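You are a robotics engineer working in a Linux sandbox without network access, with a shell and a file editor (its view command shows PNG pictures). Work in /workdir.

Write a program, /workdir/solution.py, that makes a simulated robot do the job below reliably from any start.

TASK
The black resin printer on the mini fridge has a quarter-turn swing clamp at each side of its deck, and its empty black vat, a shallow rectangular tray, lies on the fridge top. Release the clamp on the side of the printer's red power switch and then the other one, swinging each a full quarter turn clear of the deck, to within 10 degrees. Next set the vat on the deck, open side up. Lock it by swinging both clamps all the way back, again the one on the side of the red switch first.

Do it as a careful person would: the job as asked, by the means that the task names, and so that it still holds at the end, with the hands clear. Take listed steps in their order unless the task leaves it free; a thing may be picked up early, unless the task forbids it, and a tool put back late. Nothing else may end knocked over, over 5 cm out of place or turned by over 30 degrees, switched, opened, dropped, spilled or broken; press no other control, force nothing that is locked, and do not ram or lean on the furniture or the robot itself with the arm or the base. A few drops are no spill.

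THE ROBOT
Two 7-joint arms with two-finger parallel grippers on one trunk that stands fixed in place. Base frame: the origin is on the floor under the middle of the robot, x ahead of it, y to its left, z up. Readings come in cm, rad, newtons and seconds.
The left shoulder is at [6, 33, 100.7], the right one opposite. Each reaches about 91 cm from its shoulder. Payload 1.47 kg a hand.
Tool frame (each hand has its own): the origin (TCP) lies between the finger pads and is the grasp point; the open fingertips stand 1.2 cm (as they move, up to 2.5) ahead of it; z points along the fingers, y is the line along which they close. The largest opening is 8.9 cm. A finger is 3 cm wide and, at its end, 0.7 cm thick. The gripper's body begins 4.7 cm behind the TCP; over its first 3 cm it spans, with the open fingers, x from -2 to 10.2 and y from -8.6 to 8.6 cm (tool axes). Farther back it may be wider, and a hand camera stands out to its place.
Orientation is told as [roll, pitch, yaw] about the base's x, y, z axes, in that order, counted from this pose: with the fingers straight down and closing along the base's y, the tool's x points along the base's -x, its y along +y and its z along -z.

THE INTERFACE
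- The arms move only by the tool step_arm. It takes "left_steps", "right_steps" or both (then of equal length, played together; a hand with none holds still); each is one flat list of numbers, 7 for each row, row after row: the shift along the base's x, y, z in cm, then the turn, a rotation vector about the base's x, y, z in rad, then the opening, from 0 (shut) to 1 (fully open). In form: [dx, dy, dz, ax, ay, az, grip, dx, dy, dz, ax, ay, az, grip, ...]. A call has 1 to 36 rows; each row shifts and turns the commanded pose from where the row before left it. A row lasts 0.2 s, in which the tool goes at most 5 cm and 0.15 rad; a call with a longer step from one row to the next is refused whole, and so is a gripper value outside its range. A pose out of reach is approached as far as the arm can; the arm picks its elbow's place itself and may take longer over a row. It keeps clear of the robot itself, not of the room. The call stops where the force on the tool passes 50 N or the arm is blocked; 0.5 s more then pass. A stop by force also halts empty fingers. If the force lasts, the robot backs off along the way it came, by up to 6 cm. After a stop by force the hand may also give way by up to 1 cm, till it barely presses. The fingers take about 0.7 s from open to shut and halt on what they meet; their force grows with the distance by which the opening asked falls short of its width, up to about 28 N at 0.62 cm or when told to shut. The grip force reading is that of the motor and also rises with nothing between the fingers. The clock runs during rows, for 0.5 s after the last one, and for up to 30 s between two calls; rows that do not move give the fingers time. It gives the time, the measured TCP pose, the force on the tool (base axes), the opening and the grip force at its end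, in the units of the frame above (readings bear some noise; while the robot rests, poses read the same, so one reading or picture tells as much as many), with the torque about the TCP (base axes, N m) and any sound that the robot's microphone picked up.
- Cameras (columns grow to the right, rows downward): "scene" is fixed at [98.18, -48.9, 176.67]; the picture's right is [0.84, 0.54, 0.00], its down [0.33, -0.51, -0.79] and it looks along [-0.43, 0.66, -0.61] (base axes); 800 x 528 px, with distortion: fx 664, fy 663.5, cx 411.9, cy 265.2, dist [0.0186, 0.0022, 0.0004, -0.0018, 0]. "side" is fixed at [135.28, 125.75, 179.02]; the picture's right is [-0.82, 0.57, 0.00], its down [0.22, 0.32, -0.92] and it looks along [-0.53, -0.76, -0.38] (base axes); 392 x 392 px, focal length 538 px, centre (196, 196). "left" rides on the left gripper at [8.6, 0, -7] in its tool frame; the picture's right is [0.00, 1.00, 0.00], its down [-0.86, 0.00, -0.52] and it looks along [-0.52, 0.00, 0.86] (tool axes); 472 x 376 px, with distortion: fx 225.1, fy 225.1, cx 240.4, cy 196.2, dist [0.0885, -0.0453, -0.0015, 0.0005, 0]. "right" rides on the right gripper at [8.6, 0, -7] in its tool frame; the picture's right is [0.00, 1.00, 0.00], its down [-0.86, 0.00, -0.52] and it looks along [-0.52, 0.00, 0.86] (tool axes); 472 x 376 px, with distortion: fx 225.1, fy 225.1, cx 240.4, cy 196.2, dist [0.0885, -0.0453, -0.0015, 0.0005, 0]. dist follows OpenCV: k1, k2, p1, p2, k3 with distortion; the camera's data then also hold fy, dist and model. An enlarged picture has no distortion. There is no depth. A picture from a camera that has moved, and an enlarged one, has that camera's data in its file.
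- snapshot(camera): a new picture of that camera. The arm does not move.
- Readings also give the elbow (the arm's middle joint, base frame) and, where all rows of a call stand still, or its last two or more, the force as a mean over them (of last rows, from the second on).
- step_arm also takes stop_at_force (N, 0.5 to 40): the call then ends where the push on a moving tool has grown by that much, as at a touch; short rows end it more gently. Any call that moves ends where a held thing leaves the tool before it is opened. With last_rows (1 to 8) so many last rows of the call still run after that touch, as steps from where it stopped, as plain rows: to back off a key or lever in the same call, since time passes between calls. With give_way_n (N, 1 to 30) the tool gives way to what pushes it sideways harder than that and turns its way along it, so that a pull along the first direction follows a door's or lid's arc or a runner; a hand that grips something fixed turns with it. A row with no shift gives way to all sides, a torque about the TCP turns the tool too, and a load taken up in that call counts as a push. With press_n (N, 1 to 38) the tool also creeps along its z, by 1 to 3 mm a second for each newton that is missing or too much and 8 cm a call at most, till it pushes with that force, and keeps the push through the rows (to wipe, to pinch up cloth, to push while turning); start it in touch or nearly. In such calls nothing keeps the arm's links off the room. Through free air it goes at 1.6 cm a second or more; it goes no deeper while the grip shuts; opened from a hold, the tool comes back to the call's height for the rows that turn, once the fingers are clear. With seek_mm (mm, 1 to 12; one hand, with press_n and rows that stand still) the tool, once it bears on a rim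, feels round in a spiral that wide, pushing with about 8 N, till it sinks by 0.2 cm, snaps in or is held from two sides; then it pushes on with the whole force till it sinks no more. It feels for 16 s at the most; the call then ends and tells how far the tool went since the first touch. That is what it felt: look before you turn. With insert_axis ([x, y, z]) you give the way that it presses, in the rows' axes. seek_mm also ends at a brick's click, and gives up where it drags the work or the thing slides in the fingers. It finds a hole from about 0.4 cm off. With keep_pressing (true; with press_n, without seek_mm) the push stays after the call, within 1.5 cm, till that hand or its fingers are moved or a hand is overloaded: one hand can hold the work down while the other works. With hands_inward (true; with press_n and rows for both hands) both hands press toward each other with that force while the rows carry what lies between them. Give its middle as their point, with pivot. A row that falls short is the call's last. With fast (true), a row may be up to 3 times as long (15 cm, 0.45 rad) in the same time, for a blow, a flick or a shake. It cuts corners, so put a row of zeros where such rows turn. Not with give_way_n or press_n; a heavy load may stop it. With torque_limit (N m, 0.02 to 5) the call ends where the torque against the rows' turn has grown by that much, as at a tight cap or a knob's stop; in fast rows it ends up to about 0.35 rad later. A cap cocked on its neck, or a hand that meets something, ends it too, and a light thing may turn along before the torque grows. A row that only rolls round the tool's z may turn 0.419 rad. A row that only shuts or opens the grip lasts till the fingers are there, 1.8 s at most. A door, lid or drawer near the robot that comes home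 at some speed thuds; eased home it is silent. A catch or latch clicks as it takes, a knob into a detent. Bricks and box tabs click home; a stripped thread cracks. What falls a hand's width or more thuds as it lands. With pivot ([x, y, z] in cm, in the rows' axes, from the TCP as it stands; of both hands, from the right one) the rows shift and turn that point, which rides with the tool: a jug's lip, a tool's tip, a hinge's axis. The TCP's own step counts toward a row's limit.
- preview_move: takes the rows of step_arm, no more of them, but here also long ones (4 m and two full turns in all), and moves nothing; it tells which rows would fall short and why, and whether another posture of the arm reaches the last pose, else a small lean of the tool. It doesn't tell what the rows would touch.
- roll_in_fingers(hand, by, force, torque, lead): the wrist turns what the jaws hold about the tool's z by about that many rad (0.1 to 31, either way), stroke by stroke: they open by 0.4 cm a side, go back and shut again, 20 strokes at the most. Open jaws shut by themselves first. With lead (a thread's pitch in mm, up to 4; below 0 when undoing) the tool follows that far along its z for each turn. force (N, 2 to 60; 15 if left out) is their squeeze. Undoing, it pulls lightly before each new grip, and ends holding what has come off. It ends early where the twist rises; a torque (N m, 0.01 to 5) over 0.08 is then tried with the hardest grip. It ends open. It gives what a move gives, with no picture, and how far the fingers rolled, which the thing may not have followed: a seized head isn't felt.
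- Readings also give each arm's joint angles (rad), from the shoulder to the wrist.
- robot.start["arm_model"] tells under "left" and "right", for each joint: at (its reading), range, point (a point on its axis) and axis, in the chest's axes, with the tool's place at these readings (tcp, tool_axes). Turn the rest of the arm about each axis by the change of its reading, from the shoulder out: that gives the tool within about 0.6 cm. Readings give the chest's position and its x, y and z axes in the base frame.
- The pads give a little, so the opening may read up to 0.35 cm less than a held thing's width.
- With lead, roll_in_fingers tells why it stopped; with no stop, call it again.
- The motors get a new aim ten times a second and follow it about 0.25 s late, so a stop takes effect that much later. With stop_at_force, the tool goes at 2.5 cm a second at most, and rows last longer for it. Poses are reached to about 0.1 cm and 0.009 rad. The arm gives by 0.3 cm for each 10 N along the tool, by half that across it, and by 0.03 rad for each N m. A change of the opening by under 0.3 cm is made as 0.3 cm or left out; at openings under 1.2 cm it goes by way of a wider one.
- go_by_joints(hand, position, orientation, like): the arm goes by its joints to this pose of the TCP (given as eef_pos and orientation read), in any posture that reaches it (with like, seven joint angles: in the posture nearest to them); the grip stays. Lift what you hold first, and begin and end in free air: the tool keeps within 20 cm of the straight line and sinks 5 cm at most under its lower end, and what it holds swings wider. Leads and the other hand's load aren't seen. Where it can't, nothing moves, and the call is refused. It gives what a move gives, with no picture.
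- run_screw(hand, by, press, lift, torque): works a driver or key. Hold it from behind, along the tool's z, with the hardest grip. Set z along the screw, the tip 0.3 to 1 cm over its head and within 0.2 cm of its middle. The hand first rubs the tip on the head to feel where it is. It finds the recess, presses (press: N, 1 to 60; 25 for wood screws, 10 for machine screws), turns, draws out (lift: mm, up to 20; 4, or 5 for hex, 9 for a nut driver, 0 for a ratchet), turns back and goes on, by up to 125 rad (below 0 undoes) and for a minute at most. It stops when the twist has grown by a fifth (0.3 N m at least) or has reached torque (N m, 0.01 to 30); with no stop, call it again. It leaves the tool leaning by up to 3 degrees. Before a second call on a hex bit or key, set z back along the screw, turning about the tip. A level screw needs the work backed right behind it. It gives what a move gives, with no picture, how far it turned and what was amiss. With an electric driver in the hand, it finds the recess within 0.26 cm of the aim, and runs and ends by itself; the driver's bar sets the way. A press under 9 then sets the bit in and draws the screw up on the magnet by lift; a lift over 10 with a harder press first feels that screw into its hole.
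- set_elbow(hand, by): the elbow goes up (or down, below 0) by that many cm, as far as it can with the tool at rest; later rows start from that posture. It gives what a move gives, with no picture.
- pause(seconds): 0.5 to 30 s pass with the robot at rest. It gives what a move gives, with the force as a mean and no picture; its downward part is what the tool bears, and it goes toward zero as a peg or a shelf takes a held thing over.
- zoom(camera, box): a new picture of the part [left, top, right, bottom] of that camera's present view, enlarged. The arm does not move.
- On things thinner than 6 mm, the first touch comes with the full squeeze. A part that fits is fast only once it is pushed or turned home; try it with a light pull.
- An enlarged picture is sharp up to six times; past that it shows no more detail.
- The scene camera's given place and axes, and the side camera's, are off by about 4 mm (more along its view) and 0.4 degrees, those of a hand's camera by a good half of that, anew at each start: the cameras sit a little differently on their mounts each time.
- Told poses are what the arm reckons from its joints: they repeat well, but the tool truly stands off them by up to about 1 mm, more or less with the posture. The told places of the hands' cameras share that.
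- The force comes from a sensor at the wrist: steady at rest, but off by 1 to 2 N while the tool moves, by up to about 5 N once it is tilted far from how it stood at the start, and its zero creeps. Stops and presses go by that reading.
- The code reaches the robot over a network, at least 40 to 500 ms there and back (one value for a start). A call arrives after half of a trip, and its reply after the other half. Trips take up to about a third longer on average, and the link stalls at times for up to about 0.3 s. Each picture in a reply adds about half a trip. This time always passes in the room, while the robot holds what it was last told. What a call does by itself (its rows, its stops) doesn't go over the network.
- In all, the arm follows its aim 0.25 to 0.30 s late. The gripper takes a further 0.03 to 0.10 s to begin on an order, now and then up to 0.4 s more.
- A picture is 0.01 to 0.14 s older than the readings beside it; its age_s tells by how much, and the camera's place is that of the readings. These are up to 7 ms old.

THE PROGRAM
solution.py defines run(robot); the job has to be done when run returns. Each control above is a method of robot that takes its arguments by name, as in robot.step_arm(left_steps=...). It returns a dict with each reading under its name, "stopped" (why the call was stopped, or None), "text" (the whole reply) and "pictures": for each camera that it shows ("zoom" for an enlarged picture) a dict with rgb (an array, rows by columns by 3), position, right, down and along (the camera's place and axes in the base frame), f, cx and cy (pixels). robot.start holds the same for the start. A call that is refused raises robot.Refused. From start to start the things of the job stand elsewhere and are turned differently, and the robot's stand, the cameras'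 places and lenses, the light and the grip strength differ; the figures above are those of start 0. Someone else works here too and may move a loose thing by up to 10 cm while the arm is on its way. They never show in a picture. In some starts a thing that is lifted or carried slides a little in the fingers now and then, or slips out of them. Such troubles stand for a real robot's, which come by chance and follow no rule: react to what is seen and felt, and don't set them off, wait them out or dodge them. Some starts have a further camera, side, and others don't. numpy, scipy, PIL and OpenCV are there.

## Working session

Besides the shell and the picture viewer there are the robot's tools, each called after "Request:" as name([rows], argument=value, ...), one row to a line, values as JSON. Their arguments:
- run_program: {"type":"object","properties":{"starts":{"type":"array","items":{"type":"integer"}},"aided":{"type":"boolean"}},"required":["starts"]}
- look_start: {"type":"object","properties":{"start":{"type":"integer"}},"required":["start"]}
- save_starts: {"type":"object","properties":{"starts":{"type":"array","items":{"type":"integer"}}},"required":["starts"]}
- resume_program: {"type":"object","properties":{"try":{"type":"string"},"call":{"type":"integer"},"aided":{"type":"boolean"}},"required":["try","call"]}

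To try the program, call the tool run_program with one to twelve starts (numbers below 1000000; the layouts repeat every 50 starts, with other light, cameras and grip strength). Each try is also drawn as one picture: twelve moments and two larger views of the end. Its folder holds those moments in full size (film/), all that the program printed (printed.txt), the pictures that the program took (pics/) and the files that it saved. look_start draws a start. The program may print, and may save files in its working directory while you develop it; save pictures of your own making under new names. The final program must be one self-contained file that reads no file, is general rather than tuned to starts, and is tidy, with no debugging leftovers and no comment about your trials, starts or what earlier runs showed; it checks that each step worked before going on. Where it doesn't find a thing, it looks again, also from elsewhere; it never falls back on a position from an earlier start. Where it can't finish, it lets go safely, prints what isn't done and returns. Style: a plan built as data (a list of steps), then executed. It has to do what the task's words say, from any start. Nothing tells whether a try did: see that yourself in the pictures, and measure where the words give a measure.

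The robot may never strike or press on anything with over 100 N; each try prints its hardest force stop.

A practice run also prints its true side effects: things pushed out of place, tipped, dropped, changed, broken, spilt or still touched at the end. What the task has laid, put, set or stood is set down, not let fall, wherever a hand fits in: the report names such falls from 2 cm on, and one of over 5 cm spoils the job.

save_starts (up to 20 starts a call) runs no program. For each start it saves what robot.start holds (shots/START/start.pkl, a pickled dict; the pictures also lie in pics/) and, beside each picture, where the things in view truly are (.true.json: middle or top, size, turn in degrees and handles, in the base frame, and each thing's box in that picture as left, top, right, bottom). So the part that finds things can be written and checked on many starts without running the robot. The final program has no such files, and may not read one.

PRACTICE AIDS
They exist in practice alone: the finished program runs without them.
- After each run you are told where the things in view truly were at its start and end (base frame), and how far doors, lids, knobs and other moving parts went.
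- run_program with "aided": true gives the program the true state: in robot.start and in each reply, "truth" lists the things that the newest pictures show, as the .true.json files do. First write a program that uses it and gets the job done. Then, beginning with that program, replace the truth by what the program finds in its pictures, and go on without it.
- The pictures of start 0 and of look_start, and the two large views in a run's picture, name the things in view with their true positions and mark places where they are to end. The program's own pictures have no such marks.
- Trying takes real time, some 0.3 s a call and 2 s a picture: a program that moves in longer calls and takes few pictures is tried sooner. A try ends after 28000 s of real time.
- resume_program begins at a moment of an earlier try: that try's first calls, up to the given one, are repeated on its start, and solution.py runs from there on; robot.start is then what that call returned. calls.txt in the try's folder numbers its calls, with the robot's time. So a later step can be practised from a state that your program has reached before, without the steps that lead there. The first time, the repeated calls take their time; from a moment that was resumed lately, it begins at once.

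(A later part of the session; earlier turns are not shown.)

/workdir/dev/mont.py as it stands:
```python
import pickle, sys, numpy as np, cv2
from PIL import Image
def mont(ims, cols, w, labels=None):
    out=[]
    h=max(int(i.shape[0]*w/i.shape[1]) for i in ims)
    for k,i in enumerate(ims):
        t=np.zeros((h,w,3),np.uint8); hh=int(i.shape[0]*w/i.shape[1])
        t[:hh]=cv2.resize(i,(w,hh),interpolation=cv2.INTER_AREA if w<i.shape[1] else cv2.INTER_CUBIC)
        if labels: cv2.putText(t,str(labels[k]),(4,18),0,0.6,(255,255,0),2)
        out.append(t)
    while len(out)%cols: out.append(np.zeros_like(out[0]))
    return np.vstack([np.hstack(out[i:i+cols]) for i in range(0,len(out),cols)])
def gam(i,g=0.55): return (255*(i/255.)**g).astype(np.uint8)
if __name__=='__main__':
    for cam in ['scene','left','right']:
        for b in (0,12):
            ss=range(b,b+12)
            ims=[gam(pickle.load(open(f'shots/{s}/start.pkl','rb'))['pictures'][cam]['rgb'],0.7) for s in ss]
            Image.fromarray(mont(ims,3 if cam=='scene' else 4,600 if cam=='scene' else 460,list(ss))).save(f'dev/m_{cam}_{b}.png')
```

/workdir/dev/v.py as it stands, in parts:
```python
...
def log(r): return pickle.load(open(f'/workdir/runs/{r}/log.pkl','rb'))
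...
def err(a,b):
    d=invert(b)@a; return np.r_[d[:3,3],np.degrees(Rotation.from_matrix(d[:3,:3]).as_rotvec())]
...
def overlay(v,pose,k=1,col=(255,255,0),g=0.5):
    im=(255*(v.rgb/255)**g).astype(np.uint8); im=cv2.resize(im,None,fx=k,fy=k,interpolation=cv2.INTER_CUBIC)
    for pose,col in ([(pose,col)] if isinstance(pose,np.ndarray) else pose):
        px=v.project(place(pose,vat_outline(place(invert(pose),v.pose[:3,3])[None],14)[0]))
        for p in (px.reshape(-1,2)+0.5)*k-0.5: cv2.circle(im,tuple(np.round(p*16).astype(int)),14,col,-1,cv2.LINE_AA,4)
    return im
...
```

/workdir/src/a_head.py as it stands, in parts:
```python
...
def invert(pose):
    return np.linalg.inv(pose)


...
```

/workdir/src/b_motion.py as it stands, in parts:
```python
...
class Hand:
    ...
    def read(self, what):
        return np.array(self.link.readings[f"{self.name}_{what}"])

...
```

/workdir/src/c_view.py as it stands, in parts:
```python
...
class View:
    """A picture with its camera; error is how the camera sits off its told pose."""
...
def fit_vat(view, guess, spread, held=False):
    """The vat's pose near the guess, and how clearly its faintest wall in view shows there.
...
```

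Request:
run_program(starts=[1,2,4,7,19,22,24,29], aided=true)

```text
start 1: the program ran to its end; ended at 320 s after 182 calls; force stops 0; side effects: none; picture: runs/022_start1/film.png
truly, at the start (base frame, cm): left vat clamp middle [66.4, 10.0, 110.8], turned to 0.0 degrees (shut 0.0, open 90.0); right vat clamp middle [66.4, -8.8, 110.8], turned to 0.0 degrees (shut 0.0, open 90.0); resin vat middle [46.6, 0.3, 91.5], turned -80.0 degrees; resin printer deck top [66.4, 0.6, 106.6], turned -90.0 degrees; spider figure middle [46.6, -39.4, 116.2], turned -90.0 degrees; tree figure middle [57.6, -37.4, 118.6], turned -74.0 degrees; wolf figure middle [46.6, -56.4, 116.7], turned -104.0 degrees; tower figure middle [57.6, -45.9, 118.4], turned -78.0 degrees; wolf figure middle [58.6, -31.4, 140.7], turned -120.0 degrees; spider figure middle [57.6, -43.4, 140.2], turned -80.0 degrees; golem figure middle [46.6, -39.4, 94.0], turned -90.0 degrees; dragon figure middle [46.6, -47.9, 94.5], turned -90.0 degrees; spider figure middle [57.6, -37.4, 93.8], turned -81.0 degrees; mushroom figure middle [57.6, -62.9, 117.5], turned -91.0 degrees; dragon figure middle [46.6, -56.4, 94.5], turned -90.0 degrees; wolf figure middle [57.6, -45.9, 94.6], turned -89.0 degrees
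truly, at the end (base frame, cm): left vat clamp middle [66.4, 10.0, 110.8], turned to 0.0 degrees (shut 0.0, open 90.0); right vat clamp middle [66.4, -8.8, 110.8], turned to 0.0 degrees (shut 0.0, open 90.0); resin vat middle [66.5, 0.5, 108.1], turned -90.0 degrees; resin printer deck top [66.4, 0.6, 106.6], turned -90.0 degrees; spider figure middle [46.6, -39.4, 116.2], turned -90.0 degrees; resin printer print key middle [57.1, -4.4, 101.0], slid to -0.0 (shut 0.0, open 0.3); resin printer home key middle [57.1, -4.4, 97.5], slid to -0.0 (shut 0.0, open 0.3); resin printer tank clean key middle [57.1, -4.4, 94.0], slid to -0.0 (shut 0.0, open 0.3); resin printer build plate middle [68.1, 0.6, 127.0], slid to 0.23 (shut 0.0, open 17.6); tree figure middle [57.6, -37.4, 118.6], turned -74.0 degrees; resin printer plate knob middle [66.6, 0.6, 131.4], turned to 0.0 degrees (shut 0.0, open 120.0); resin printer middle [68.6, 0.6, 111.2], turned -90.0 degrees; wolf figure middle [46.6, -56.4, 116.7], turned -104.0 degrees; resin printer power switch middle [57.0, 6.6, 94.1], turned to -12.0 degrees (shut -12.0, open 12.0); tower figure middle [57.6, -45.9, 118.4], turned -78.0 degrees; wolf figure middle [58.6, -31.4, 140.7], turned -120.0 degrees
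truly, parts that move: left vat clamp turns from 0 (shut) to 90 (open) degrees: 0 at the start, 0 to 90 on the way, 0 at the end; right vat clamp turns from 0 (shut) to 90 (open) degrees: 0 at the start, 0 to 90 on the way, 0 at the end; resin printer plate knob turns from 0 (shut) to 120 (open) degrees: 0 at the start, 0 to 0 on the way, 0 at the end; resin printer build plate slides from 0 (shut) to 176 (open) mm: 0.9 at the start, 0.9 to 2.3 on the way, 2.3 at the end; resin printer power switch turns from -12 (shut) to 12 (open) degrees: -12 at the start, -12 to -12 on the way, -12 at the end; resin printer print key slides from 0 (shut) to 3 (open) mm: -0 at the start, -0 to -0 on the way, -0 at the end; resin printer home key slides from 0 (shut) to 3 (open) mm: -0 at the start, -0 to -0 on the way, -0 at the end; resin printer tank clean key slides from 0 (shut) to 3 (open) mm: -0 at the start, -0 to -0 on the way, -0 at the end
P -0.05,-0.3 cam 0.1,0.2,0 
S1 ('l', 5, 62) w2.40 90 w1.35 feel True 90 
S-1 ('l', -32, 7) 16N 75 90 w1.35 feel True 90 
fridge -19.8,-0.4 11 c0.45 e -0.1,-0.2,0 take True tip4 c0.46 <-0.1,0.1 r1 c0.33 e -0.2,-0.1> <0,0 r0 c0.43 e -0.2,0> <-0.1,0 r0 c0.38 e -0.2,0.1> <0.1,-0.1 r-1 c0.38 e -0.4,0.2> bring True [the force on the tool] <0,0.1 r1 c0.38 e -0.2,-0.1> <0,0 r-0 c0.36 e -0.3,0> 
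deck -0.07,0.03,0 y-0.1 t0.4 c0.42 e -0.1,-0.3,0 
S1 ('l', 62, 5) 35 8 w2.40 C home 0 
S-1 ('l', 7, -32) 58 24 C 0 w2.40 home 0

start 2: the program ran to its end; ended at 298 s after 163 calls; force stops 0; side effects: none; picture: runs/022_start2/film.png
truly, at the start (base frame, cm): left vat clamp middle [78.2, 7.9, 110.8], turned to 0.0 degrees (shut 0.0, open 90.0); right vat clamp middle [78.0, -10.9, 110.8], turned to 0.0 degrees (shut 0.0, open 90.0); resin vat middle [60.3, 2.0, 91.5], turned -103.0 degrees; resin printer deck top [78.1, -1.5, 106.6], turned -91.0 degrees; spider figure middle [57.9, -41.3, 116.2], turned -91.0 degrees; wolf figure middle [57.8, -49.8, 116.7], turned -65.0 degrees; golem figure middle [57.9, -41.3, 94.0], turned -91.0 degrees; wolf figure middle [70.0, -33.4, 140.7], turned -121.0 degrees; spider figure middle [68.8, -45.4, 140.2], turned -81.0 degrees; dragon figure middle [57.8, -49.8, 94.5], turned -91.0 degrees
truly, at the end (base frame, cm): left vat clamp middle [78.1, 7.9, 110.8], turned to 0.0 degrees (shut 0.0, open 90.0); right vat clamp middle [78.0, -10.9, 110.8], turned to 0.0 degrees (shut 0.0, open 90.0); resin vat middle [78.2, -1.6, 108.1], turned -90.0 degrees; resin printer deck top [78.1, -1.5, 106.6], turned -90.0 degrees; resin printer print key middle [68.7, -6.4, 101.0], slid to -0.0 (shut 0.0, open 0.3); resin printer home key middle [68.7, -6.4, 97.5], slid to -0.0 (shut 0.0, open 0.3); resin printer tank clean key middle [68.7, -6.4, 94.0], slid to -0.0 (shut 0.0, open 0.3); resin printer build plate middle [79.8, -1.5, 126.9], slid to 0.23 (shut 0.0, open 17.6); resin printer plate knob middle [78.3, -1.5, 131.4], turned to 0.0 degrees (shut 0.0, open 120.0); resin printer middle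 [80.3, -1.5, 111.2], turned -90.0 degrees; spider figure middle [57.9, -41.3, 116.2], turned -91.0 degrees; resin printer power switch middle [68.8, 4.6, 94.1], turned to -12.0 degrees (shut -12.0, open 12.0); wolf figure middle [57.8, -49.8, 116.7], turned -65.0 degrees; wolf figure middle [70.0, -33.4, 140.7], turned -121.0 degrees; spider figure middle [68.9, -39.4, 93.8], turned -82.0 degrees; golem figure middle [57.9, -41.3, 94.0], turned -91.0 degrees
truly, parts that move: left vat clamp turns from 0 (shut) to 90 (open) degrees: 0 at the start, 0 to 90 on the way, 0 at the end; right vat clamp turns from 0 (shut) to 90 (open) degrees: 0 at the start, 0 to 90 on the way, 0 at the end; resin printer plate knob turns from 0 (shut) to 120 (open) degrees: 0 at the start, 0 to 0 on the way, 0 at the end; resin printer build plate slides from 0 (shut) to 176 (open) mm: 0.9 at the start, 0.9 to 2.3 on the way, 2.3 at the end; resin printer print key slides from 0 (shut) to 3 (open) mm: -0 at the start, -0 to -0 on the way, -0 at the end; resin printer home key slides from 0 (shut) to 3 (open) mm: -0 at the start, -0 to -0 on the way, -0 at the end; resin printer power switch turns from -12 (shut) to 12 (open) degrees: -12 at the start, -12 to -12 on the way, -12 at the end; resin printer tank clean key slides from 0 (shut) to 3 (open) mm: -0 at the start, -0 to -0 on the way, -0 at the end
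P 0.06,-0.13 cam 0.1,-0.1,-0.3 
S1 ('l', 5, 62) w2.40 90 w1.36 feel True 90 
S-1 ('l', -32, 7) 18N 75 90 w1.36 feel True 88 
fridge -17.8,3.2 -13 c0.41 e 0,0,0 take True tip8 c0.39 <0.1,0.1 r1 c0.38 e -0.2,-0.2> <0.1,0.1 r1 c0.42 e -0.1,-0.1> <0.1,0 r1 c0.43 e -0.1,-0.1> <0.1,0 r1 c0.43 e -0.1,0> bring True [the force on the tool] <0.1,0.1 r1 c0.44 e -0.1,-0.1> <0.1,0 r0 c0.40 e -0.2,0> 
deck -0.13,-0.07,-0.13 y0.1 t0.6 c0.51 e 0,-0.1,0.1 
S1 ('l', 62, 5) 33 C 0 w2.40 home 0 
S-1 ('l', 7, -32) 58 24 1 C w2.40 home 0

start 4: the program ran to its end; ended at 297 s after 170 calls; force stops 0; side effects: none; picture: runs/022_start4/film.png
truly, at the start (base frame, cm): left vat clamp middle [75.1, 13.0, 110.8], turned to 0.0 degrees (shut 0.0, open 90.0); right vat clamp middle [75.3, -5.8, 110.8], turned to 0.0 degrees (shut 0.0, open 90.0); resin vat middle [58.2, 4.1, 91.5], turned 87.0 degrees; resin printer deck top [75.2, 3.6, 106.6], turned -89.0 degrees; spider figure middle [55.8, -36.6, 116.2], turned -90.0 degrees; wolf figure middle [55.9, -45.1, 116.7], turned -64.0 degrees; golem figure middle [55.8, -36.6, 94.0], turned -89.0 degrees; robot figure middle [56.0, -62.1, 117.0], turned -84.0 degrees; spider figure middle [66.8, -40.5, 140.2], turned -79.0 degrees; dragon figure middle [55.9, -45.1, 94.5], turned -90.0 degrees; wolf figure middle [67.7, -28.5, 140.7], turned -119.0 degrees; dragon figure middle [55.9, -53.6, 94.5], turned -90.0 degrees; spider figure middle [66.7, -34.5, 93.8], turned -81.0 degrees
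truly, at the end (base frame, cm): left vat clamp middle [75.1, 13.0, 110.8], turned to 0.0 degrees (shut 0.0, open 90.0); right vat clamp middle [75.2, -5.8, 110.8], turned to 0.0 degrees (shut 0.0, open 90.0); resin vat middle [75.3, 3.5, 108.1], turned 91.0 degrees; resin printer deck top [75.2, 3.6, 106.6], turned -89.0 degrees; resin printer print key middle [65.9, -1.5, 101.0], slid to -0.0 (shut 0.0, open 0.3); resin printer home key middle [65.9, -1.5, 97.5], slid to -0.0 (shut 0.0, open 0.3); resin printer tank clean key middle [65.9, -1.5, 94.0], slid to -0.0 (shut 0.0, open 0.3); spider figure middle [55.8, -36.6, 116.2], turned -90.0 degrees; resin printer build plate middle [76.9, 3.6, 127.0], slid to 0.22 (shut 0.0, open 17.6); resin printer plate knob middle [75.4, 3.6, 131.5], turned to 0.0 degrees (shut 0.0, open 120.0); resin printer middle [77.4, 3.6, 111.2], turned -89.0 degrees; wolf figure middle [55.9, -45.1, 116.7], turned -64.0 degrees; resin printer power switch middle [65.8, 9.5, 94.1], turned to -12.0 degrees (shut -12.0, open 12.0); wolf figure middle [67.7, -28.5, 140.7], turned -119.0 degrees; spider figure middle [66.7, -34.5, 93.8], turned -81.0 degrees; golem figure middle [55.8, -36.6, 94.0], turned -89.0 degrees
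truly, parts that move: left vat clamp turns from 0 (shut) to 90 (open) degrees: 0 at the start, 0 to 90 on the way, 0 at the end; right vat clamp turns from 0 (shut) to 90 (open) degrees: 0 at the start, 0 to 90 on the way, 0 at the end; resin printer plate knob turns from 0 (shut) to 120 (open) degrees: 0 at the start, 0 to 0 on the way, 0 at the end; resin printer build plate slides from 0 (shut) to 176 (open) mm: 0.9 at the start, 0.9 to 2.2 on the way, 2.2 at the end; resin printer print key slides from 0 (shut) to 3 (open) mm: -0 at the start, -0 to -0 on the way, -0 at the end; resin printer power switch turns from -12 (shut) to 12 (open) degrees: -12 at the start, -12 to -12 on the way, -12 at the end; resin printer home key slides from 0 (shut) to 3 (open) mm: -0 at the start, -0 to -0 on the way, -0 at the end; resin printer tank clean key slides from 0 (shut) to 3 (open) mm: -0 at the start, -0 to -0 on the way, -0 at the end
P 0.09,0.04 cam 0.1,-0.1,-0.5 
S1 ('l', 5, 62) w2.39 90 w1.36 feel True 90 
S-1 ('l', -32, 7) w2.36 78 90 w1.36 feel True 90 
fridge -17.1,0.7 -4 c0.47 e 0.2,0,0 take True tip4 c0.44 <0.1,0.2 r1 c0.36 e 0,-0.2> <0.1,-0.2 r-1 c0.37 e -0.1,0> <0,-0.1 r1 c0.38 e 0.1,-0.1> <0.1,-0.1 r0 c0.38 e -0.1,-0.1> bring True [the force on the tool] <0.1,-0.2 r0 c0.42 e -0.1,-0.1> <0.1,0 r0 c0.42 e 0,-0.1> 
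deck -0.15,-0.07,0.04 y0.0 t0.4 c0.43 e 0.1,0,0 
S1 ('l', 62, 5) 34 7 w2.39 C home 0 
S-1 ('l', 7, -32) 58 24 1 C w2.39 home 0

start 7: the program ran to its end; ended at 349 s after 203 calls; force stops 0; side effects: none; picture: runs/022_start7/film.png
truly, at the start (base frame, cm): left vat clamp middle [68.3, 1.4, 110.8], turned to 0.0 degrees (shut 0.0, open 90.0); right vat clamp middle [79.9, -13.4, 110.8], turned to 0.0 degrees (shut 0.0, open 90.0); resin vat middle [57.0, -11.9, 91.5], turned -48.0 degrees; resin printer deck top [74.1, -6.0, 106.6], turned -52.0 degrees
truly, at the end (base frame, cm): left vat clamp middle [68.3, 1.4, 110.8], turned to 0.0 degrees (shut 0.0, open 90.0); right vat clamp middle [79.9, -13.4, 110.8], turned to 0.0 degrees (shut 0.0, open 90.0); resin vat middle [74.2, -6.0, 108.1], turned -52.0 degrees; resin printer deck top [74.1, -6.0, 106.6], turned -52.0 degrees; resin printer print key middle [69.9, -15.7, 101.0], slid to -0.0 (shut 0.0, open 0.3); resin printer home key middle [69.9, -15.7, 97.5], slid to -0.0 (shut 0.0, open 0.3); resin printer tank clean key middle [69.9, -15.7, 94.0], slid to -0.0 (shut 0.0, open 0.3); resin printer build plate middle [75.5, -4.9, 126.9], slid to 0.25 (shut 0.0, open 17.6); resin printer plate knob middle [74.3, -5.9, 131.4], turned to 0.0 degrees (shut 0.0, open 120.0); resin printer middle [75.8, -4.6, 111.2], turned -52.0 degrees; resin printer power switch middle [63.0, -7.1, 94.1], turned to -12.0 degrees (shut -12.0, open 12.0); tree figure middle [90.8, -41.2, 118.6], turned -35.0 degrees; spider figure middle [83.4, -49.6, 116.2], turned -52.0 degrees; wolf figure middle [87.8, -35.9, 140.7], turned -82.0 degrees; spider figure middle [90.8, -41.2, 93.8], turned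 -43.0 degrees; golem figure middle [83.4, -49.6, 94.0], turned -52.0 degrees
truly, parts that move: left vat clamp turns from 0 (shut) to 90 (open) degrees: 0 at the start, 0 to 90 on the way, 0 at the end; right vat clamp turns from 0 (shut) to 90 (open) degrees: 0 at the start, 0 to 90 on the way, 0 at the end; resin printer power switch turns from -12 (shut) to 12 (open) degrees: -12 at the start, -12 to -12 on the way, -12 at the end; resin printer print key slides from 0 (shut) to 3 (open) mm: -0 at the start, -0 to -0 on the way, -0 at the end; resin printer home key slides from 0 (shut) to 3 (open) mm: -0 at the start, -0 to -0 on the way, -0 at the end; resin printer tank clean key slides from 0 (shut) to 3 (open) mm: -0 at the start, -0 to -0 on the way, -0 at the end; resin printer build plate slides from 0 (shut) to 176 (open) mm: 0.9 at the start, 0.9 to 2.5 on the way, 2.5 at the end; resin printer plate knob turns from 0 (shut) to 120 (open) degrees: 0 at the start, 0 to 0 on the way, 0 at the end
P 0.02,-0.07 cam 0,0,-0.1 
S1 ('l', 5, 62) w2.39 90 w1.37 feel True 90 
S-1 ('r', -32, 7) w2.36 78 90 w1.37 feel True 90 
fridge -17.1,6 4 c0.38 e 0,-0.1,0 take True tip4 c0.35 <-0.2,-0.2 r-0 c0.34 e 0,0.1> <0,0.2 r1 c0.44 e -0.1,-0.2> <-0.1,0.1 r1 c0.36 e -0.1,-0.1> <-0.1,0 r1 c0.43 e 0,-0.1> bring True [the force on the tool] <-0.1,0 r1 c0.39 e 0,-0.1> <-0.1,0 r0 c0.36 e -0.1,-0.1> 
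deck -0.09,0.08,0.02 y0.1 t0.1 c0.50 e 0,-0.2,0 
S1 ('l', 62, 5) 34 10 w2.39 home 2 w2.39 C home 0 
S-1 ('r', 7, -32) 58 23 8 w2.39 C home 0

start 19: the program ran to its end; ended at 339 s after 182 calls; force stops 0; side effects: none; picture: runs/022_start19/film.png
truly, at the start (base frame, cm): left vat clamp middle [63.1, 14.0, 110.8], turned to 0.0 degrees (shut 0.0, open 90.0); right vat clamp middle [62.8, -4.8, 110.8], turned to 0.0 degrees (shut 0.0, open 90.0); resin vat middle [43.7, 7.9, 91.5], turned -101.0 degrees; resin printer deck top [63.0, 4.6, 106.6], turned -91.0 degrees; spider figure middle [42.6, -35.1, 116.2], turned -91.0 degrees; tree figure middle [53.7, -33.3, 118.6], turned -75.0 degrees; wolf figure middle [42.4, -52.1, 116.7], turned -105.0 degrees; tower figure middle [53.5, -41.8, 118.4], turned -79.0 degrees; spider figure middle [53.6, -39.3, 140.2], turned -81.0 degrees; wolf figure middle [54.7, -27.3, 140.7], turned -121.0 degrees; golem figure middle [42.6, -35.1, 94.0], turned -91.0 degrees; dragon figure middle [42.5, -43.6, 94.5], turned -91.0 degrees; mushroom figure middle [53.3, -58.8, 117.5], turned -92.0 degrees; spider figure middle [53.7, -33.3, 93.8], turned -82.0 degrees; dragon figure middle [42.4, -52.1, 94.5], turned -91.0 degrees; wolf figure middle [53.5, -41.8, 94.6], turned -89.0 degrees
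truly, at the end (base frame, cm): left vat clamp middle [63.1, 14.0, 110.8], turned to 0.0 degrees (shut 0.0, open 90.0); right vat clamp middle [62.8, -4.8, 110.8], turned to 0.0 degrees (shut 0.0, open 90.0); resin vat middle [63.1, 4.5, 108.1], turned -91.0 degrees; resin printer deck top [63.0, 4.6, 106.6], turned -91.0 degrees; spider figure middle [42.6, -35.1, 116.2], turned -91.0 degrees; resin printer print key middle [53.6, -0.3, 101.0], slid to -0.0 (shut 0.0, open 0.3); resin printer home key middle [53.6, -0.3, 97.5], slid to -0.0 (shut 0.0, open 0.3); tree figure middle [53.7, -33.3, 118.6], turned -75.0 degrees; wolf figure middle [42.4, -52.1, 116.7], turned -105.0 degrees; resin printer tank clean key middle [53.6, -0.3, 94.0], slid to -0.0 (shut 0.0, open 0.3); tower figure middle [53.5, -41.8, 118.4], turned -79.0 degrees; resin printer build plate middle [64.7, 4.6, 127.0], slid to 0.23 (shut 0.0, open 17.6); resin printer plate knob middle [63.2, 4.6, 131.4], turned to 0.0 degrees (shut 0.0, open 120.0); resin printer middle [65.2, 4.6, 111.2], turned -91.0 degrees; spider figure middle [53.6, -39.3, 140.2], turned -81.0 degrees; resin printer power switch middle [53.7, 10.7, 94.1], turned to -12.0 degrees (shut -12.0, open 12.0)
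truly, parts that move: left vat clamp turns from 0 (shut) to 90 (open) degrees: 0 at the start, 0 to 90 on the way, 0 at the end; right vat clamp turns from 0 (shut) to 90 (open) degrees: 0 at the start, 0 to 90 on the way, 0 at the end; resin printer plate knob turns from 0 (shut) to 120 (open) degrees: 0 at the start, 0 to 0 on the way, 0 at the end; resin printer build plate slides from 0 (shut) to 176 (open) mm: 0.9 at the start, 0.9 to 2.3 on the way, 2.3 at the end; resin printer print key slides from 0 (shut) to 3 (open) mm: -0 at the start, -0 to -0 on the way, -0 at the end; resin printer power switch turns from -12 (shut) to 12 (open) degrees: -12 at the start, -12 to -12 on the way, -12 at the end; resin printer home key slides from 0 (shut) to 3 (open) mm: -0 at the start, -0 to -0 on the way, -0 at the end; resin printer tank clean key slides from 0 (shut) to 3 (open) mm: -0 at the start, -0 to -0 on the way, -0 at the end
P 0,-0.03 cam 0,0.2,0 
S1 ('l', 5, 62) w2.41 90 w1.37 feel True 90 
S-1 ('l', -32, 7) w2.37 77 90 w1.37 feel True 90 
fridge -19.6,3 -10 c0.45 e 0.2,0.1,0 take True tip4 c0.50 <0,-0.2 r0 c0.33 e 0.1,0.2> <0,0.1 r-1 c0.38 e 0,0.1> <0.1,0.2 r1 c0.39 e 0,0> <0.1,0.1 r1 c0.39 e 0,0> bring True [the force on the tool] <0,0.1 r1 c0.38 e 0,0> <0.1,0 r0 c0.36 e -0.1,0> 
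deck -0.16,0.03,0.05 y-0.1 t0.8 c0.42 e 0,-0.1,0 
S1 ('l', 62, 5) 34 C 0 w2.41 home 0 
S-1 ('l', 7, -32) 58 24 C 0 w2.41 home 0

start 22: the program ran to its end; ended at 379 s after 216 calls; force stops 0; side effects: none; picture: runs/022_start22/film.png
truly, at the start (base frame, cm): left vat clamp middle [65.7, 6.9, 110.8], turned to 0.0 degrees (shut 0.0, open 90.0); right vat clamp middle [78.0, -7.3, 110.8], turned to 0.0 degrees (shut 0.0, open 90.0); resin vat middle [58.6, -14.2, 91.5], turned -61.0 degrees; resin printer deck top [71.8, -0.2, 106.6], turned -49.0 degrees
truly, at the end (base frame, cm): left vat clamp middle [65.7, 7.0, 110.8], turned to 0.0 degrees (shut 0.0, open 90.0); right vat clamp middle [77.9, -7.4, 110.8], turned to 0.0 degrees (shut 0.0, open 90.0); resin vat middle [72.0, -0.2, 108.1], turned -50.0 degrees; resin printer deck top [71.8, -0.2, 106.6], turned -50.0 degrees; resin printer print key middle [68.0, -10.0, 101.0], slid to -0.0 (shut 0.0, open 0.3); resin printer home key middle [68.0, -10.0, 97.5], slid to -0.0 (shut 0.0, open 0.3); resin printer tank clean key middle [68.0, -10.0, 94.0], slid to -0.0 (shut 0.0, open 0.3); resin printer build plate middle [73.2, 0.9, 126.9], slid to 0.23 (shut 0.0, open 17.6); resin printer plate knob middle [72.0, -0.1, 131.4], turned to 0.0 degrees (shut 0.0, open 120.0); resin printer middle [73.5, 1.2, 111.2], turned -50.0 degrees; tree figure middle [89.9, -34.8, 118.6], turned -33.0 degrees; resin printer power switch middle [60.8, -1.7, 94.1], turned to -12.0 degrees (shut -12.0, open 12.0); wolf figure middle [86.7, -29.6, 140.7], turned -79.0 degrees
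truly, parts that move: left vat clamp turns from 0 (shut) to 90 (open) degrees: 0 at the start, 0 to 89.9 on the way, 0 at the end; right vat clamp turns from 0 (shut) to 90 (open) degrees: 0 at the start, 0 to 90 on the way, 0 at the end; resin printer build plate slides from 0 (shut) to 176 (open) mm: 0.9 at the start, 0.9 to 2.3 on the way, 2.3 at the end; resin printer plate knob turns from 0 (shut) to 120 (open) degrees: 0 at the start, 0 to 0 on the way, 0 at the end; resin printer power switch turns from -12 (shut) to 12 (open) degrees: -12 at the start, -12 to -12 on the way, -12 at the end; resin printer print key slides from 0 (shut) to 3 (open) mm: -0 at the start, -0 to -0 on the way, -0 at the end; resin printer home key slides from 0 (shut) to 3 (open) mm: -0 at the start, -0 to -0 on the way, -0 at the end; resin printer tank clean key slides from 0 (shut) to 3 (open) mm: -0 at the start, -0 to -0 on the way, -0 at the end
NOWAY P -0.06,0.07 cam 0,0,-0.1 
S1 ('l', 5, 62) w2.40 90 w1.36 feel True 90 
S-1 ('r', -32, 7) w2.36 78 90 w1.36 feel True 90 
fridge -19.3,-2 -11 c0.47 e 0.1,0,0 take True tip4 c0.47 <0.1,0 r1 c0.36 e -0.1,-0.1> <0.2,0.2 r1 c0.42 e 0,-0.2> <0.2,0.1 r0 c0.42 e -0.1,-0.1> <0.1,0 r1 c0.43 e 0.1,-0.1> bring True [the force on the tool] <0.2,0.1 r1 c0.40 e -0.1,-0.1> <0.2,0 r0 c0.39 e -0.1,-0.1> 
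deck -0.11,-0.07,-0.06 y-0.3 t0.2 c0.46 e 0,0.1,0.1 
S1 ('l', 62, 5) 33 11 w2.40 home 4 w2.40 C home 0 
S-1 ('r', 7, -32) 58 24 C 0 w2.40 home 0

start 24: the program ran to its end; ended at 390 s after 228 calls; force stops 0; side effects: none; picture: runs/022_start24/film.png
truly, at the start (base frame, cm): left vat clamp middle [60.3, 10.7, 110.8], turned to 0.0 degrees (shut 0.0, open 90.0); right vat clamp middle [72.9, -3.2, 110.8], turned to 0.0 degrees (shut 0.0, open 90.0); resin vat middle [54.7, -10.1, 91.5], turned -46.0 degrees; resin printer deck top [66.6, 3.8, 106.6], turned -48.0 degrees; resin printer build plate middle [67.9, 4.9, 127.1], slid to 0.09 (shut 0.0, open 17.6); resin printer plate knob middle [66.7, 3.9, 131.6], turned to 0.0 degrees (shut 0.0, open 120.0); resin printer plug middle [63.8, 25.5, 91.5], turned -148.0 degrees; resin printer cord middle [67.0, 23.7, 91.8]; resin printer middle [68.2, 5.2, 111.2], turned -48.0 degrees; resin printer power switch middle [55.6, 1.9, 94.1], turned to -12.0 degrees (shut -12.0, open 12.0)
truly, at the end (base frame, cm): left vat clamp middle [60.2, 10.7, 110.8], turned to 0.0 degrees (shut 0.0, open 90.0); right vat clamp middle [72.9, -3.2, 110.8], turned to 0.0 degrees (shut 0.0, open 90.0); resin vat middle [66.7, 3.8, 108.1], turned -48.0 degrees; resin printer deck top [66.6, 3.8, 106.6], turned -48.0 degrees; resin printer print key middle [63.1, -6.2, 101.0], slid to -0.0 (shut 0.0, open 0.3); resin printer tank clean key middle [63.1, -6.2, 94.0], slid to -0.0 (shut 0.0, open 0.3); resin printer build plate middle [67.9, 4.9, 126.9], slid to 0.27 (shut 0.0, open 17.6); resin printer plate knob middle [66.7, 3.9, 131.4], turned to 0.0 degrees (shut 0.0, open 120.0); resin printer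 middle [68.2, 5.2, 111.2], turned -48.0 degrees; tree figure middle [85.7, -30.2, 118.6], turned -31.0 degrees; resin printer power switch middle [55.6, 1.9, 94.1], turned to -12.0 degrees (shut -12.0, open 12.0); spider figure middle [78.9, -39.1, 116.2], turned -48.0 degrees; wolf figure middle [82.4, -25.1, 140.7], turned -78.0 degrees; spider figure middle [85.7, -30.2, 93.8], turned -39.0 degrees; golem figure middle [78.9, -39.1, 94.0], turned -48.0 degrees; tower figure middle [91.4, -36.5, 118.4], turned -36.0 degrees
truly, parts that move: left vat clamp turns from 0 (shut) to 90 (open) degrees: 0 at the start, 0 to 90 on the way, 0 at the end; right vat clamp turns from 0 (shut) to 90 (open) degrees: 0 at the start, 0 to 90 on the way, 0 at the end; resin printer build plate slides from 0 (shut) to 176 (open) mm: 0.9 at the start, 0.9 to 2.7 on the way, 2.7 at the end; resin printer plate knob turns from 0 (shut) to 120 (open) degrees: 0 at the start, 0 to 0 on the way, 0 at the end; resin printer power switch turns from -12 (shut) to 12 (open) degrees: -12 at the start, -12 to -12 on the way, -12 at the end; resin printer print key slides from 0 (shut) to 3 (open) mm: -0 at the start, -0 to -0 on the way, -0 at the end; resin printer home key slides from 0 (shut) to 3 (open) mm: -0 at the start, -0 to -0 on the way, -0 at the end; resin printer tank clean key slides from 0 (shut) to 3 (open) mm: -0 at the start, -0 to -0 on the way, -0 at the end
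P -0.04,0.07 cam 0,-0.2,-0.3 
S1 ('l', 5, 62) w2.41 90 w1.35 feel True 90 
S-1 ('r', -32, -3) w2.38 57 86 90 w1.32 feel True 90 
fridge -18,-2.1 1 c0.43 e -0.2,0,0 take True tip4 c0.44 <0,-0.1 r0 c0.50 e 0,-0.2> <0.1,-0.1 r-1 c0.42 e -0.1,-0.2> <0,-0.2 r-0 c0.42 e 0.1,-0.1> <-0.3,-0.6 r-0 c0.44 e 0.3,0> bring True [the force on the tool] <-0.2,0 r-1 c0.45 e 0.2,0> <-0.5,0 r0 c0.33 e 0.5,0.3> [the force on the tool] <0.2,0.3 r-0 c0.46 e 0.3,0> [the force on the tool] <0.2,0 r-0 c0.44 e 0.2,0> [the force on the tool] <0.2,-0.1 r-0 c0.47 e 0.3,0.1> <-0.3,0 r-0 c0.27 e 0.7,0.7> 
deck -0.04,0.03,0.07 y-0.2 t0.4 c0.46 e 0,0,-0.1 
S1 ('l', 62, 5) 34 6 w2.41 C home 0 
S-1 ('r', 7, -32) 59 25 10 w2.41 C home 0

start 29: the program ran to its end; ended at 407 s after 186 calls; force stops 0; side effects: none; picture: runs/022_start29/film.png
truly, at the start (base frame, cm): left vat clamp middle [65.5, 10.1, 110.8], turned to 0.0 degrees (shut 0.0, open 90.0); right vat clamp middle [64.1, -8.6, 110.8], turned to 0.0 degrees (shut 0.0, open 90.0); resin vat middle [45.5, 9.9, 91.5], turned 89.0 degrees; resin printer deck top [64.8, 0.8, 106.6], turned -94.0 degrees; spider figure middle [42.0, -37.6, 116.2], turned -95.0 degrees; wolf figure middle [41.3, -46.1, 116.7], turned -69.0 degrees; tree figure middle [53.1, -36.4, 118.6], turned -78.0 degrees; tower figure middle [52.4, -44.9, 118.4], turned -83.0 degrees; wolf figure middle [40.6, -54.5, 116.7], turned -108.0 degrees; wolf figure middle [54.5, -30.5, 140.7], turned -124.0 degrees; spider figure middle [52.6, -42.4, 140.2], turned -84.0 degrees; tower figure middle [51.8, -53.4, 118.4], turned -111.0 degrees; golem figure middle [42.0, -37.6, 94.0], turned -94.0 degrees; dragon figure middle [41.3, -46.1, 94.5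], turned -95.0 degrees; mushroom figure middle [51.1, -61.9, 117.5], turned -96.0 degrees; spider figure middle [53.1, -36.4, 93.8], turned -86.0 degrees
truly, at the end (base frame, cm): left vat clamp middle [65.5, 10.1, 110.8], turned to 0.0 degrees (shut 0.0, open 90.0); right vat clamp middle [64.1, -8.6, 110.8], turned to 0.0 degrees (shut 0.0, open 90.0); resin vat middle [64.9, 0.7, 108.1], turned 86.0 degrees; resin printer deck top [64.8, 0.8, 106.6], turned -94.0 degrees; spider figure middle [42.0, -37.6, 116.2], turned -95.0 degrees; resin printer print key middle [55.1, -3.5, 101.0], slid to -0.0 (shut 0.0, open 0.3); wolf figure middle [41.3, -46.1, 116.7], turned -69.0 degrees; resin printer home key middle [55.1, -3.5, 97.5], slid to -0.0 (shut 0.0, open 0.3); tree figure middle [53.1, -36.4, 118.6], turned -78.0 degrees; resin printer tank clean key middle [55.1, -3.5, 94.0], slid to -0.0 (shut 0.0, open 0.3); tower figure middle [52.4, -44.9, 118.4], turned -83.0 degrees; wolf figure middle [40.6, -54.5, 116.7], turned -108.0 degrees; resin printer build plate middle [66.6, 0.6, 126.9], slid to 0.26 (shut 0.0, open 17.6); resin printer plate knob middle [65.0, 0.7, 131.4], turned to 0.0 degrees (shut 0.0, open 120.0); resin printer middle [67.0, 0.6, 111.2], turned -94.0 degrees; wolf figure middle [54.5, -30.5, 140.7], turned -124.0 degrees
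truly, parts that move: left vat clamp turns from 0 (shut) to 90 (open) degrees: 0 at the start, 0 to 90 on the way, 0 at the end; right vat clamp turns from 0 (shut) to 90 (open) degrees: 0 at the start, 0 to 90 on the way, 0 at the end; resin printer plate knob turns from 0 (shut) to 120 (open) degrees: 0 at the start, 0 to 0 on the way, 0 at the end; resin printer build plate slides from 0 (shut) to 176 (open) mm: 0.9 at the start, 0.9 to 2.6 on the way, 2.6 at the end; resin printer print key slides from 0 (shut) to 3 (open) mm: -0 at the start, -0 to -0 on the way, -0 at the end; resin printer power switch turns from -12 (shut) to 12 (open) degrees: -12 at the start, -12 to -12 on the way, -12 at the end; resin printer home key slides from 0 (shut) to 3 (open) mm: -0 at the start, -0 to -0 on the way, -0 at the end; resin printer tank clean key slides from 0 (shut) to 3 (open) mm: -0 at the start, -0 to -0 on the way, -0 at the end
P 0.01,0.02 cam 0.1,0.2,-0.2 
S1 ('l', 5, 62) w2.40 90 w1.36 feel True 90 
S-1 ('l', -32, 7) w2.35 78 90 w1.36 feel True 90 
fridge -20.1,7.6 4 c0.48 e 0.1,0,0 take True tip4 c0.37 <0,0.2 r1 c0.33 e -0.1,-0.1> <0,0.1 r0 c0.41 e 0,-0.1> <-0.1,0.1 r1 c0.36 e 0,0> <0,0.1 r1 c0.43 e 0,-0.1> bring True [the force on the tool] <0,0.2 r1 c0.39 e -0.1,-0.2> <-0.1,0 r-0 c0.37 e -0.1,-0.1> 
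deck -0.1,-0.01,-0.03 y0.2 t1.3 c0.38 e 0.1,-0.1,0 
S1 ('l', 47, -10) 45 11 w2.40 C home 0 
S-1 ('l', 7, -32) 58 23 4 w2.40 C home 0
```

```bash
cd /workdir && cat dev/v.py && ls runs/022_start24 && ls runs/022_start24/pics | tail -14 && grep -n "" runs/022_start24/calls.txt | sed -n 128,170p | cut -c1-220
```

```text
import sys,pickle,json,glob,time; sys.path.insert(0,'/workdir/dev')
for _f in ('a_head','b_motion','c_view'): exec(open(f'/workdir/src/{_f}.py').read())
np.set_printoptions(suppress=True,precision=2,linewidth=200)
def log(r): return pickle.load(open(f'/workdir/runs/{r}/log.pkl','rb'))
def tprinter(T):
    a=np.array(T['left vat clamp']['pivot'])-T['right vat clamp']['pivot']
    return shift(*T['resin printer deck']['top'])@turn('z',np.degrees(np.arctan2(a[1],a[0]))-90)
def err(a,b):
    d=invert(b)@a; return np.r_[d[:3,3],np.degrees(Rotation.from_matrix(d[:3,:3]).as_rotvec())]
def tvat(e):
    V=e['truth']['resin vat']; P=e['printer']
    return shift(*V['centre'])@turn('z',heading(P)+(V['yaw']-heading(P))%180-90)@turn('y',-V['tilt'])@shift(z=-1.5)
def calib(L):
    vs=[View(e['pic']) for e in L if e['tag']=='deckz']; return fit_printer(vs,spot_printer(vs[:1]))
def overlay(v,pose,k=1,col=(255,255,0),g=0.5):
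    im=(255*(v.rgb/255)**g).astype(np.uint8); im=cv2.resize(im,None,fx=k,fy=k,interpolation=cv2.INTER_CUBIC)
    for pose,col in ([(pose,col)] if isinstance(pose,np.ndarray) else pose):
        px=v.project(place(pose,vat_outline(place(invert(pose),v.pose[:3,3])[None],14)[0]))
        for p in (px.reshape(-1,2)+0.5)*k-0.5: cv2.circle(im,tuple(np.round(p*16).astype(int)),14,col,-1,cv2.LINE_AA,4)
    return im
from mont import mont,Image
calls.txt
film
film.png
log.pkl
pics
printed.txt
solution.py
166_left.json
166_left.png
169_left.json
169_left.png
172_left.json
172_left.png
175_left.json
175_left.png
178_left.json
178_left.png
182_left.json
182_left.png
195_zoom.json
195_zoom.png
128:128 217.3 s step_arm
129:129 218.9 s step_arm
130:130 221.5 s step_arm
131:131 221.6 s snapshot
132:132 225.7 s step_arm
133:133 225.8 s snapshot
134:134 229.7 s step_arm
135:135 229.8 s snapshot
136:136 233.5 s step_arm
137:137 233.6 s snapshot
138:138 235.3 s step_arm
139:139 237.8 s step_arm
140:140 237.9 s snapshot
141:141 239.8 s step_arm
142:142 241.2 s step_arm
143:143 241.3 s snapshot
144:144 242.8 s step_arm
145:145 244.3 s step_arm
146:146 244.4 s snapshot
147:147 245.9 s step_arm
148:148 247.3 s step_arm
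149:149 247.4 s snapshot
150:150 249.3 s step_arm
151:151 250.7 s step_arm
152:152 252.2 s step_arm
153:153 253.6 s step_arm
154:154 256.6 s step_arm
155:155 258.7 s go_by_joints
156:156 260.8 s go_by_joints
157:157 262.0 s go_by_joints
158:158 263.9 s go_by_joints
159:159 265.0 s go_by_joints
160:160 267.7 s step_arm
161:161 267.7 s zoom
162:162 270.6 s go_by_joints
163:163 271.8 s go_by_joints
164:164 274.2 s step_arm
165:165 276.9 s step_arm
166:166 278.5 s step_arm
167:167 279.9 s step_arm
168:168 281.5 s step_arm
169:169 284.8 s step_arm
170:170 286.4 s step_arm
```

```bash
cd /workdir && python3 -c "
import pickle
L=pickle.load(open('runs/022_start24/log.pkl','rb'))
for l in L: print(l['tag'], l['truth'].get('resin vat'))
" | cut -c1-420
```

```text
find_printer {'name': 'resin vat', 'centre': [54.7, -10.1, 91.5], 'size': [17.2, 11.4, 3.0], 'yaw': -46.0, 'tilt': 0, 'foot_top_z': [90.0, 93.0]}
find_printer {'name': 'resin vat', 'centre': [54.7, -10.1, 91.5], 'size': [17.2, 11.4, 3.0], 'yaw': -46.0, 'tilt': 0, 'foot_top_z': [90.0, 93.0]}
find_printer {'name': 'resin vat', 'centre': [54.7, -10.1, 91.5], 'size': [17.2, 11.4, 3.0], 'yaw': -46.0, 'tilt': 0, 'foot_top_z': [90.0, 93.0]}
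find_printer {'name': 'resin vat', 'centre': [54.7, -10.1, 91.5], 'size': [17.2, 11.4, 3.0], 'yaw': -46.0, 'tilt': 0, 'foot_top_z': [90.0, 93.0]}
seek_on_fridge {'name': 'resin vat', 'centre': [54.7, -10.1, 91.5], 'size': [17.2, 11.4, 3.0], 'yaw': -46.0, 'tilt': 0, 'foot_top_z': [90.0, 93.0]}
seek_on_fridge {'name': 'resin vat', 'centre': [54.7, -10.1, 91.5], 'size': [17.2, 11.4, 3.0], 'yaw': -46.0, 'tilt': 0, 'foot_top_z': [90.0, 93.0]}
take_vat {'name': 'resin vat', 'centre': [54.7, -10.1, 91.5], 'size': [17.2, 11.4, 3.0], 'yaw': -46.0, 'tilt': 0, 'foot_top_z': [90.0, 93.0]}
follow_vat {'name': 'resin vat', 'centre': [53.3, -8.5, 110.4], 'size': [17.2, 11.4, 3.0], 'yaw': -48.0, 'tilt': 12, 'foot_top_z': [107.6, 113.2]}
follow_vat {'name': 'resin vat', 'centre': [58.1, -4.1, 110.4], 'size': [17.2, 11.4, 3.0], 'yaw': -48.0, 'tilt': 12, 'foot_top_z': [107.6, 113.2]}
follow_vat {'name': 'resin vat', 'centre': [62.5, 0.0, 110.3], 'size': [17.2, 11.4, 3.0], 'yaw': -48.0, 'tilt': 12, 'foot_top_z': [107.6, 113.1]}
follow_vat {'name': 'resin vat', 'centre': [66.6, 3.7, 110.1], 'size': [17.2, 11.4, 3.0], 'yaw': -48.0, 'tilt': 12, 'foot_top_z': [107.1, 113.1]}
follow_vat {'name': 'resin vat', 'centre': [66.5, 3.6, 109.6], 'size': [17.2, 11.4, 3.0], 'yaw': -48.0, 'tilt': 12, 'foot_top_z': [106.6, 112.6]}
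follow_vat {'name': 'resin vat', 'centre': [66.0, 3.6, 110.2], 'size': [17.2, 11.4, 3.0], 'yaw': -49.0, 'tilt': 12, 'foot_top_z': [107.1, 113.3]}
follow_vat {'name': 'resin vat', 'centre': [66.1, 3.7, 110.0], 'size': [17.2, 11.4, 3.0], 'yaw': -49.0, 'tilt': 12, 'foot_top_z': [107.0, 113.0]}
follow_vat {'name': 'resin vat', 'centre': [66.1, 3.7, 110.0], 'size': [17.2, 11.4, 3.0], 'yaw': -49.0, 'tilt': 11, 'foot_top_z': [107.0, 113.0]}
seek_on_deck {'name': 'resin vat', 'centre': [66.6, 3.8, 108.1], 'size': [17.2, 11.4, 3.0], 'yaw': -48.0, 'tilt': 0, 'foot_top_z': [106.6, 109.6]}
```

```bash
cd /workdir && cat dev/mont.py; cat > dev/u1.py <<'E'
exec(open('/workdir/dev/v.py').read())
L=log('022_start24')
ims=[]
for i in (1,2,3,15):
    v=View(L[i]['pic'],L[-1]['ce']); ims.append((255*(v.rgb/255)**0.5).astype(np.uint8))
print([im.shape for im in ims])
Image.fromarray(np.vstack([np.hstack(ims[:2]),np.hstack(ims[2:])])).save('/workdir/pics/u1.png')
E
python3 dev/u1.py
```

```text
import pickle, sys, numpy as np, cv2
from PIL import Image
def mont(ims, cols, w, labels=None):
    out=[]
    h=max(int(i.shape[0]*w/i.shape[1]) for i in ims)
    for k,i in enumerate(ims):
        t=np.zeros((h,w,3),np.uint8); hh=int(i.shape[0]*w/i.shape[1])
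        t[:hh]=cv2.resize(i,(w,hh),interpolation=cv2.INTER_AREA if w<i.shape[1] else cv2.INTER_CUBIC)
        if labels: cv2.putText(t,str(labels[k]),(4,18),0,0.6,(255,255,0),2)
        out.append(t)
    while len(out)%cols: out.append(np.zeros_like(out[0]))
    return np.vstack([np.hstack(out[i:i+cols]) for i in range(0,len(out),cols)])
def gam(i,g=0.55): return (255*(i/255.)**g).astype(np.uint8)
if __name__=='__main__':
    for cam in ['scene','left','right']:
        for b in (0,12):
            ss=range(b,b+12)
            ims=[gam(pickle.load(open(f'shots/{s}/start.pkl','rb'))['pictures'][cam]['rgb'],0.7) for s in ss]
            Image.fromarray(mont(ims,3 if cam=='scene' else 4,600 if cam=='scene' else 460,list(ss))).save(f'dev/m_{cam}_{b}.png')
[(376, 472, 3), (376, 472, 3), (376, 472, 3), (376, 472, 3)]
```

View /workdir/pics/u1.png

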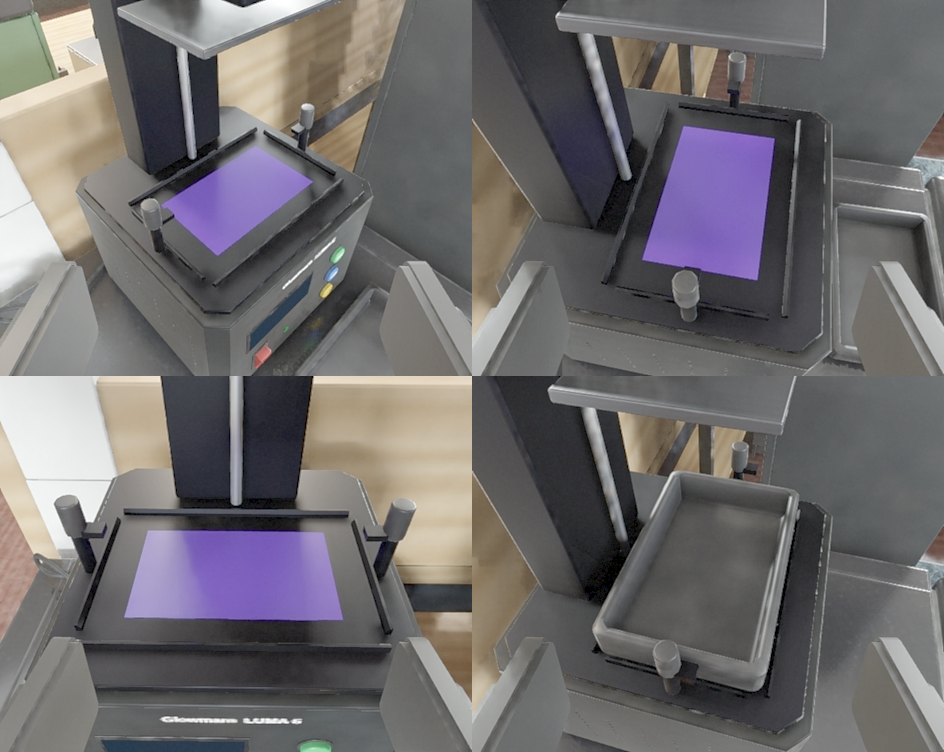

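```bash
cd /workdir && cat > dev/u2.py <<'E'
exec(open('/workdir/dev/v.py').read())
for r in sorted(glob.glob('runs/02[12]_start*')):
    L=log(r[5:])
    print(r[5:],[ (round(np.diff(l['truth']['resin vat']['foot_top_z'])[0],1),l['truth']['resin vat']['tilt']) for l in L if l['tag']=='follow_vat'])
L=log('022_start24'); ims=[]
for i in (7,10,11,12):
    e=L[i]; v=View(e['pic'],e['ce']); g=e['tool']@invert(e['hold'])
    a,c=fit_vat(v,g,(0.08,0.3,0.6,1,0.4,0.4),True); b,d=fit_vat(v,g,(0.08,0.15,0.6,3,0.4,0.4),True)
    print(i,err(a,g),c,err(b,g),d)
    ims.append(overlay(v,[(a,(255,255,0)),(b,(255,0,0))],1.5))
Image.fromarray(np.vstack([np.hstack(ims[:2]),np.hstack(ims[2:])])).save('/workdir/pics/u1.png')
E
python3 dev/u2.py | sed 's/np.float64//g'
```

```text
021_start11 [((5.2), 12), ((5.3), 12), ((5.2), 12), ((5.2), 12), ((5.2), 11)]
021_start5 [((5.6), 12), ((5.5), 12), ((6.1), 12), ((6.1), 12), ((6.0), 12), ((6.1), 12), ((5.9), 12), ((5.9), 12)]
022_start1 [((5.3), 12), ((5.3), 12), ((5.3), 12), ((5.3), 12), ((5.3), 12)]
022_start19 [((5.3), 11), ((5.3), 11), ((5.3), 12), ((5.3), 12), ((5.3), 12)]
022_start2 [((5.3), 12), ((5.4), 12), ((5.4), 12), ((5.3), 12), ((5.3), 12)]
022_start22 [((5.2), 12), ((5.3), 12), ((5.2), 12), ((5.3), 12), ((5.2), 11)]
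022_start24 [((5.6), 12), ((5.6), 12), ((5.5), 12), ((6.0), 12), ((6.0), 12), ((6.2), 12), ((6.0), 12), ((6.0), 11)]
022_start29 [((5.4), 12), ((5.3), 12), ((5.3), 12), ((5.3), 12), ((5.3), 12)]
022_start4 [((5.3), 12), ((5.3), 12), ((5.2), 12), ((5.3), 11), ((5.2), 11)]
022_start7 [((5.4), 12), ((5.4), 12), ((5.3), 12), ((5.4), 12), ((5.3), 12)]
7 [-0.05  0.02 -0.09  0.06  0.01 -0.13] 0.5042737514650557 [-0.05  0.02 -0.09  0.06  0.   -0.13] 0.5039980943600654
10 [-0.06 -0.26 -0.57 -0.42 -0.14 -0.16] 0.43909495097486934 [-0.05  0.07 -0.58 -2.31  0.01 -0.15] 0.4113802680618574
11 [-0.08 -0.24 -0.   -0.8  -0.04  0.09] 0.4546735819450403 [-0.06  0.04 -0.01 -2.64 -0.04 -0.06] 0.3910232103626042
12 [-0.1   0.21  0.33 -0.42 -0.06 -0.02] 0.4646147706774852 [-0.08  0.19  0.31 -0.59 -0.11 -0.08] 0.4645814133696879
```

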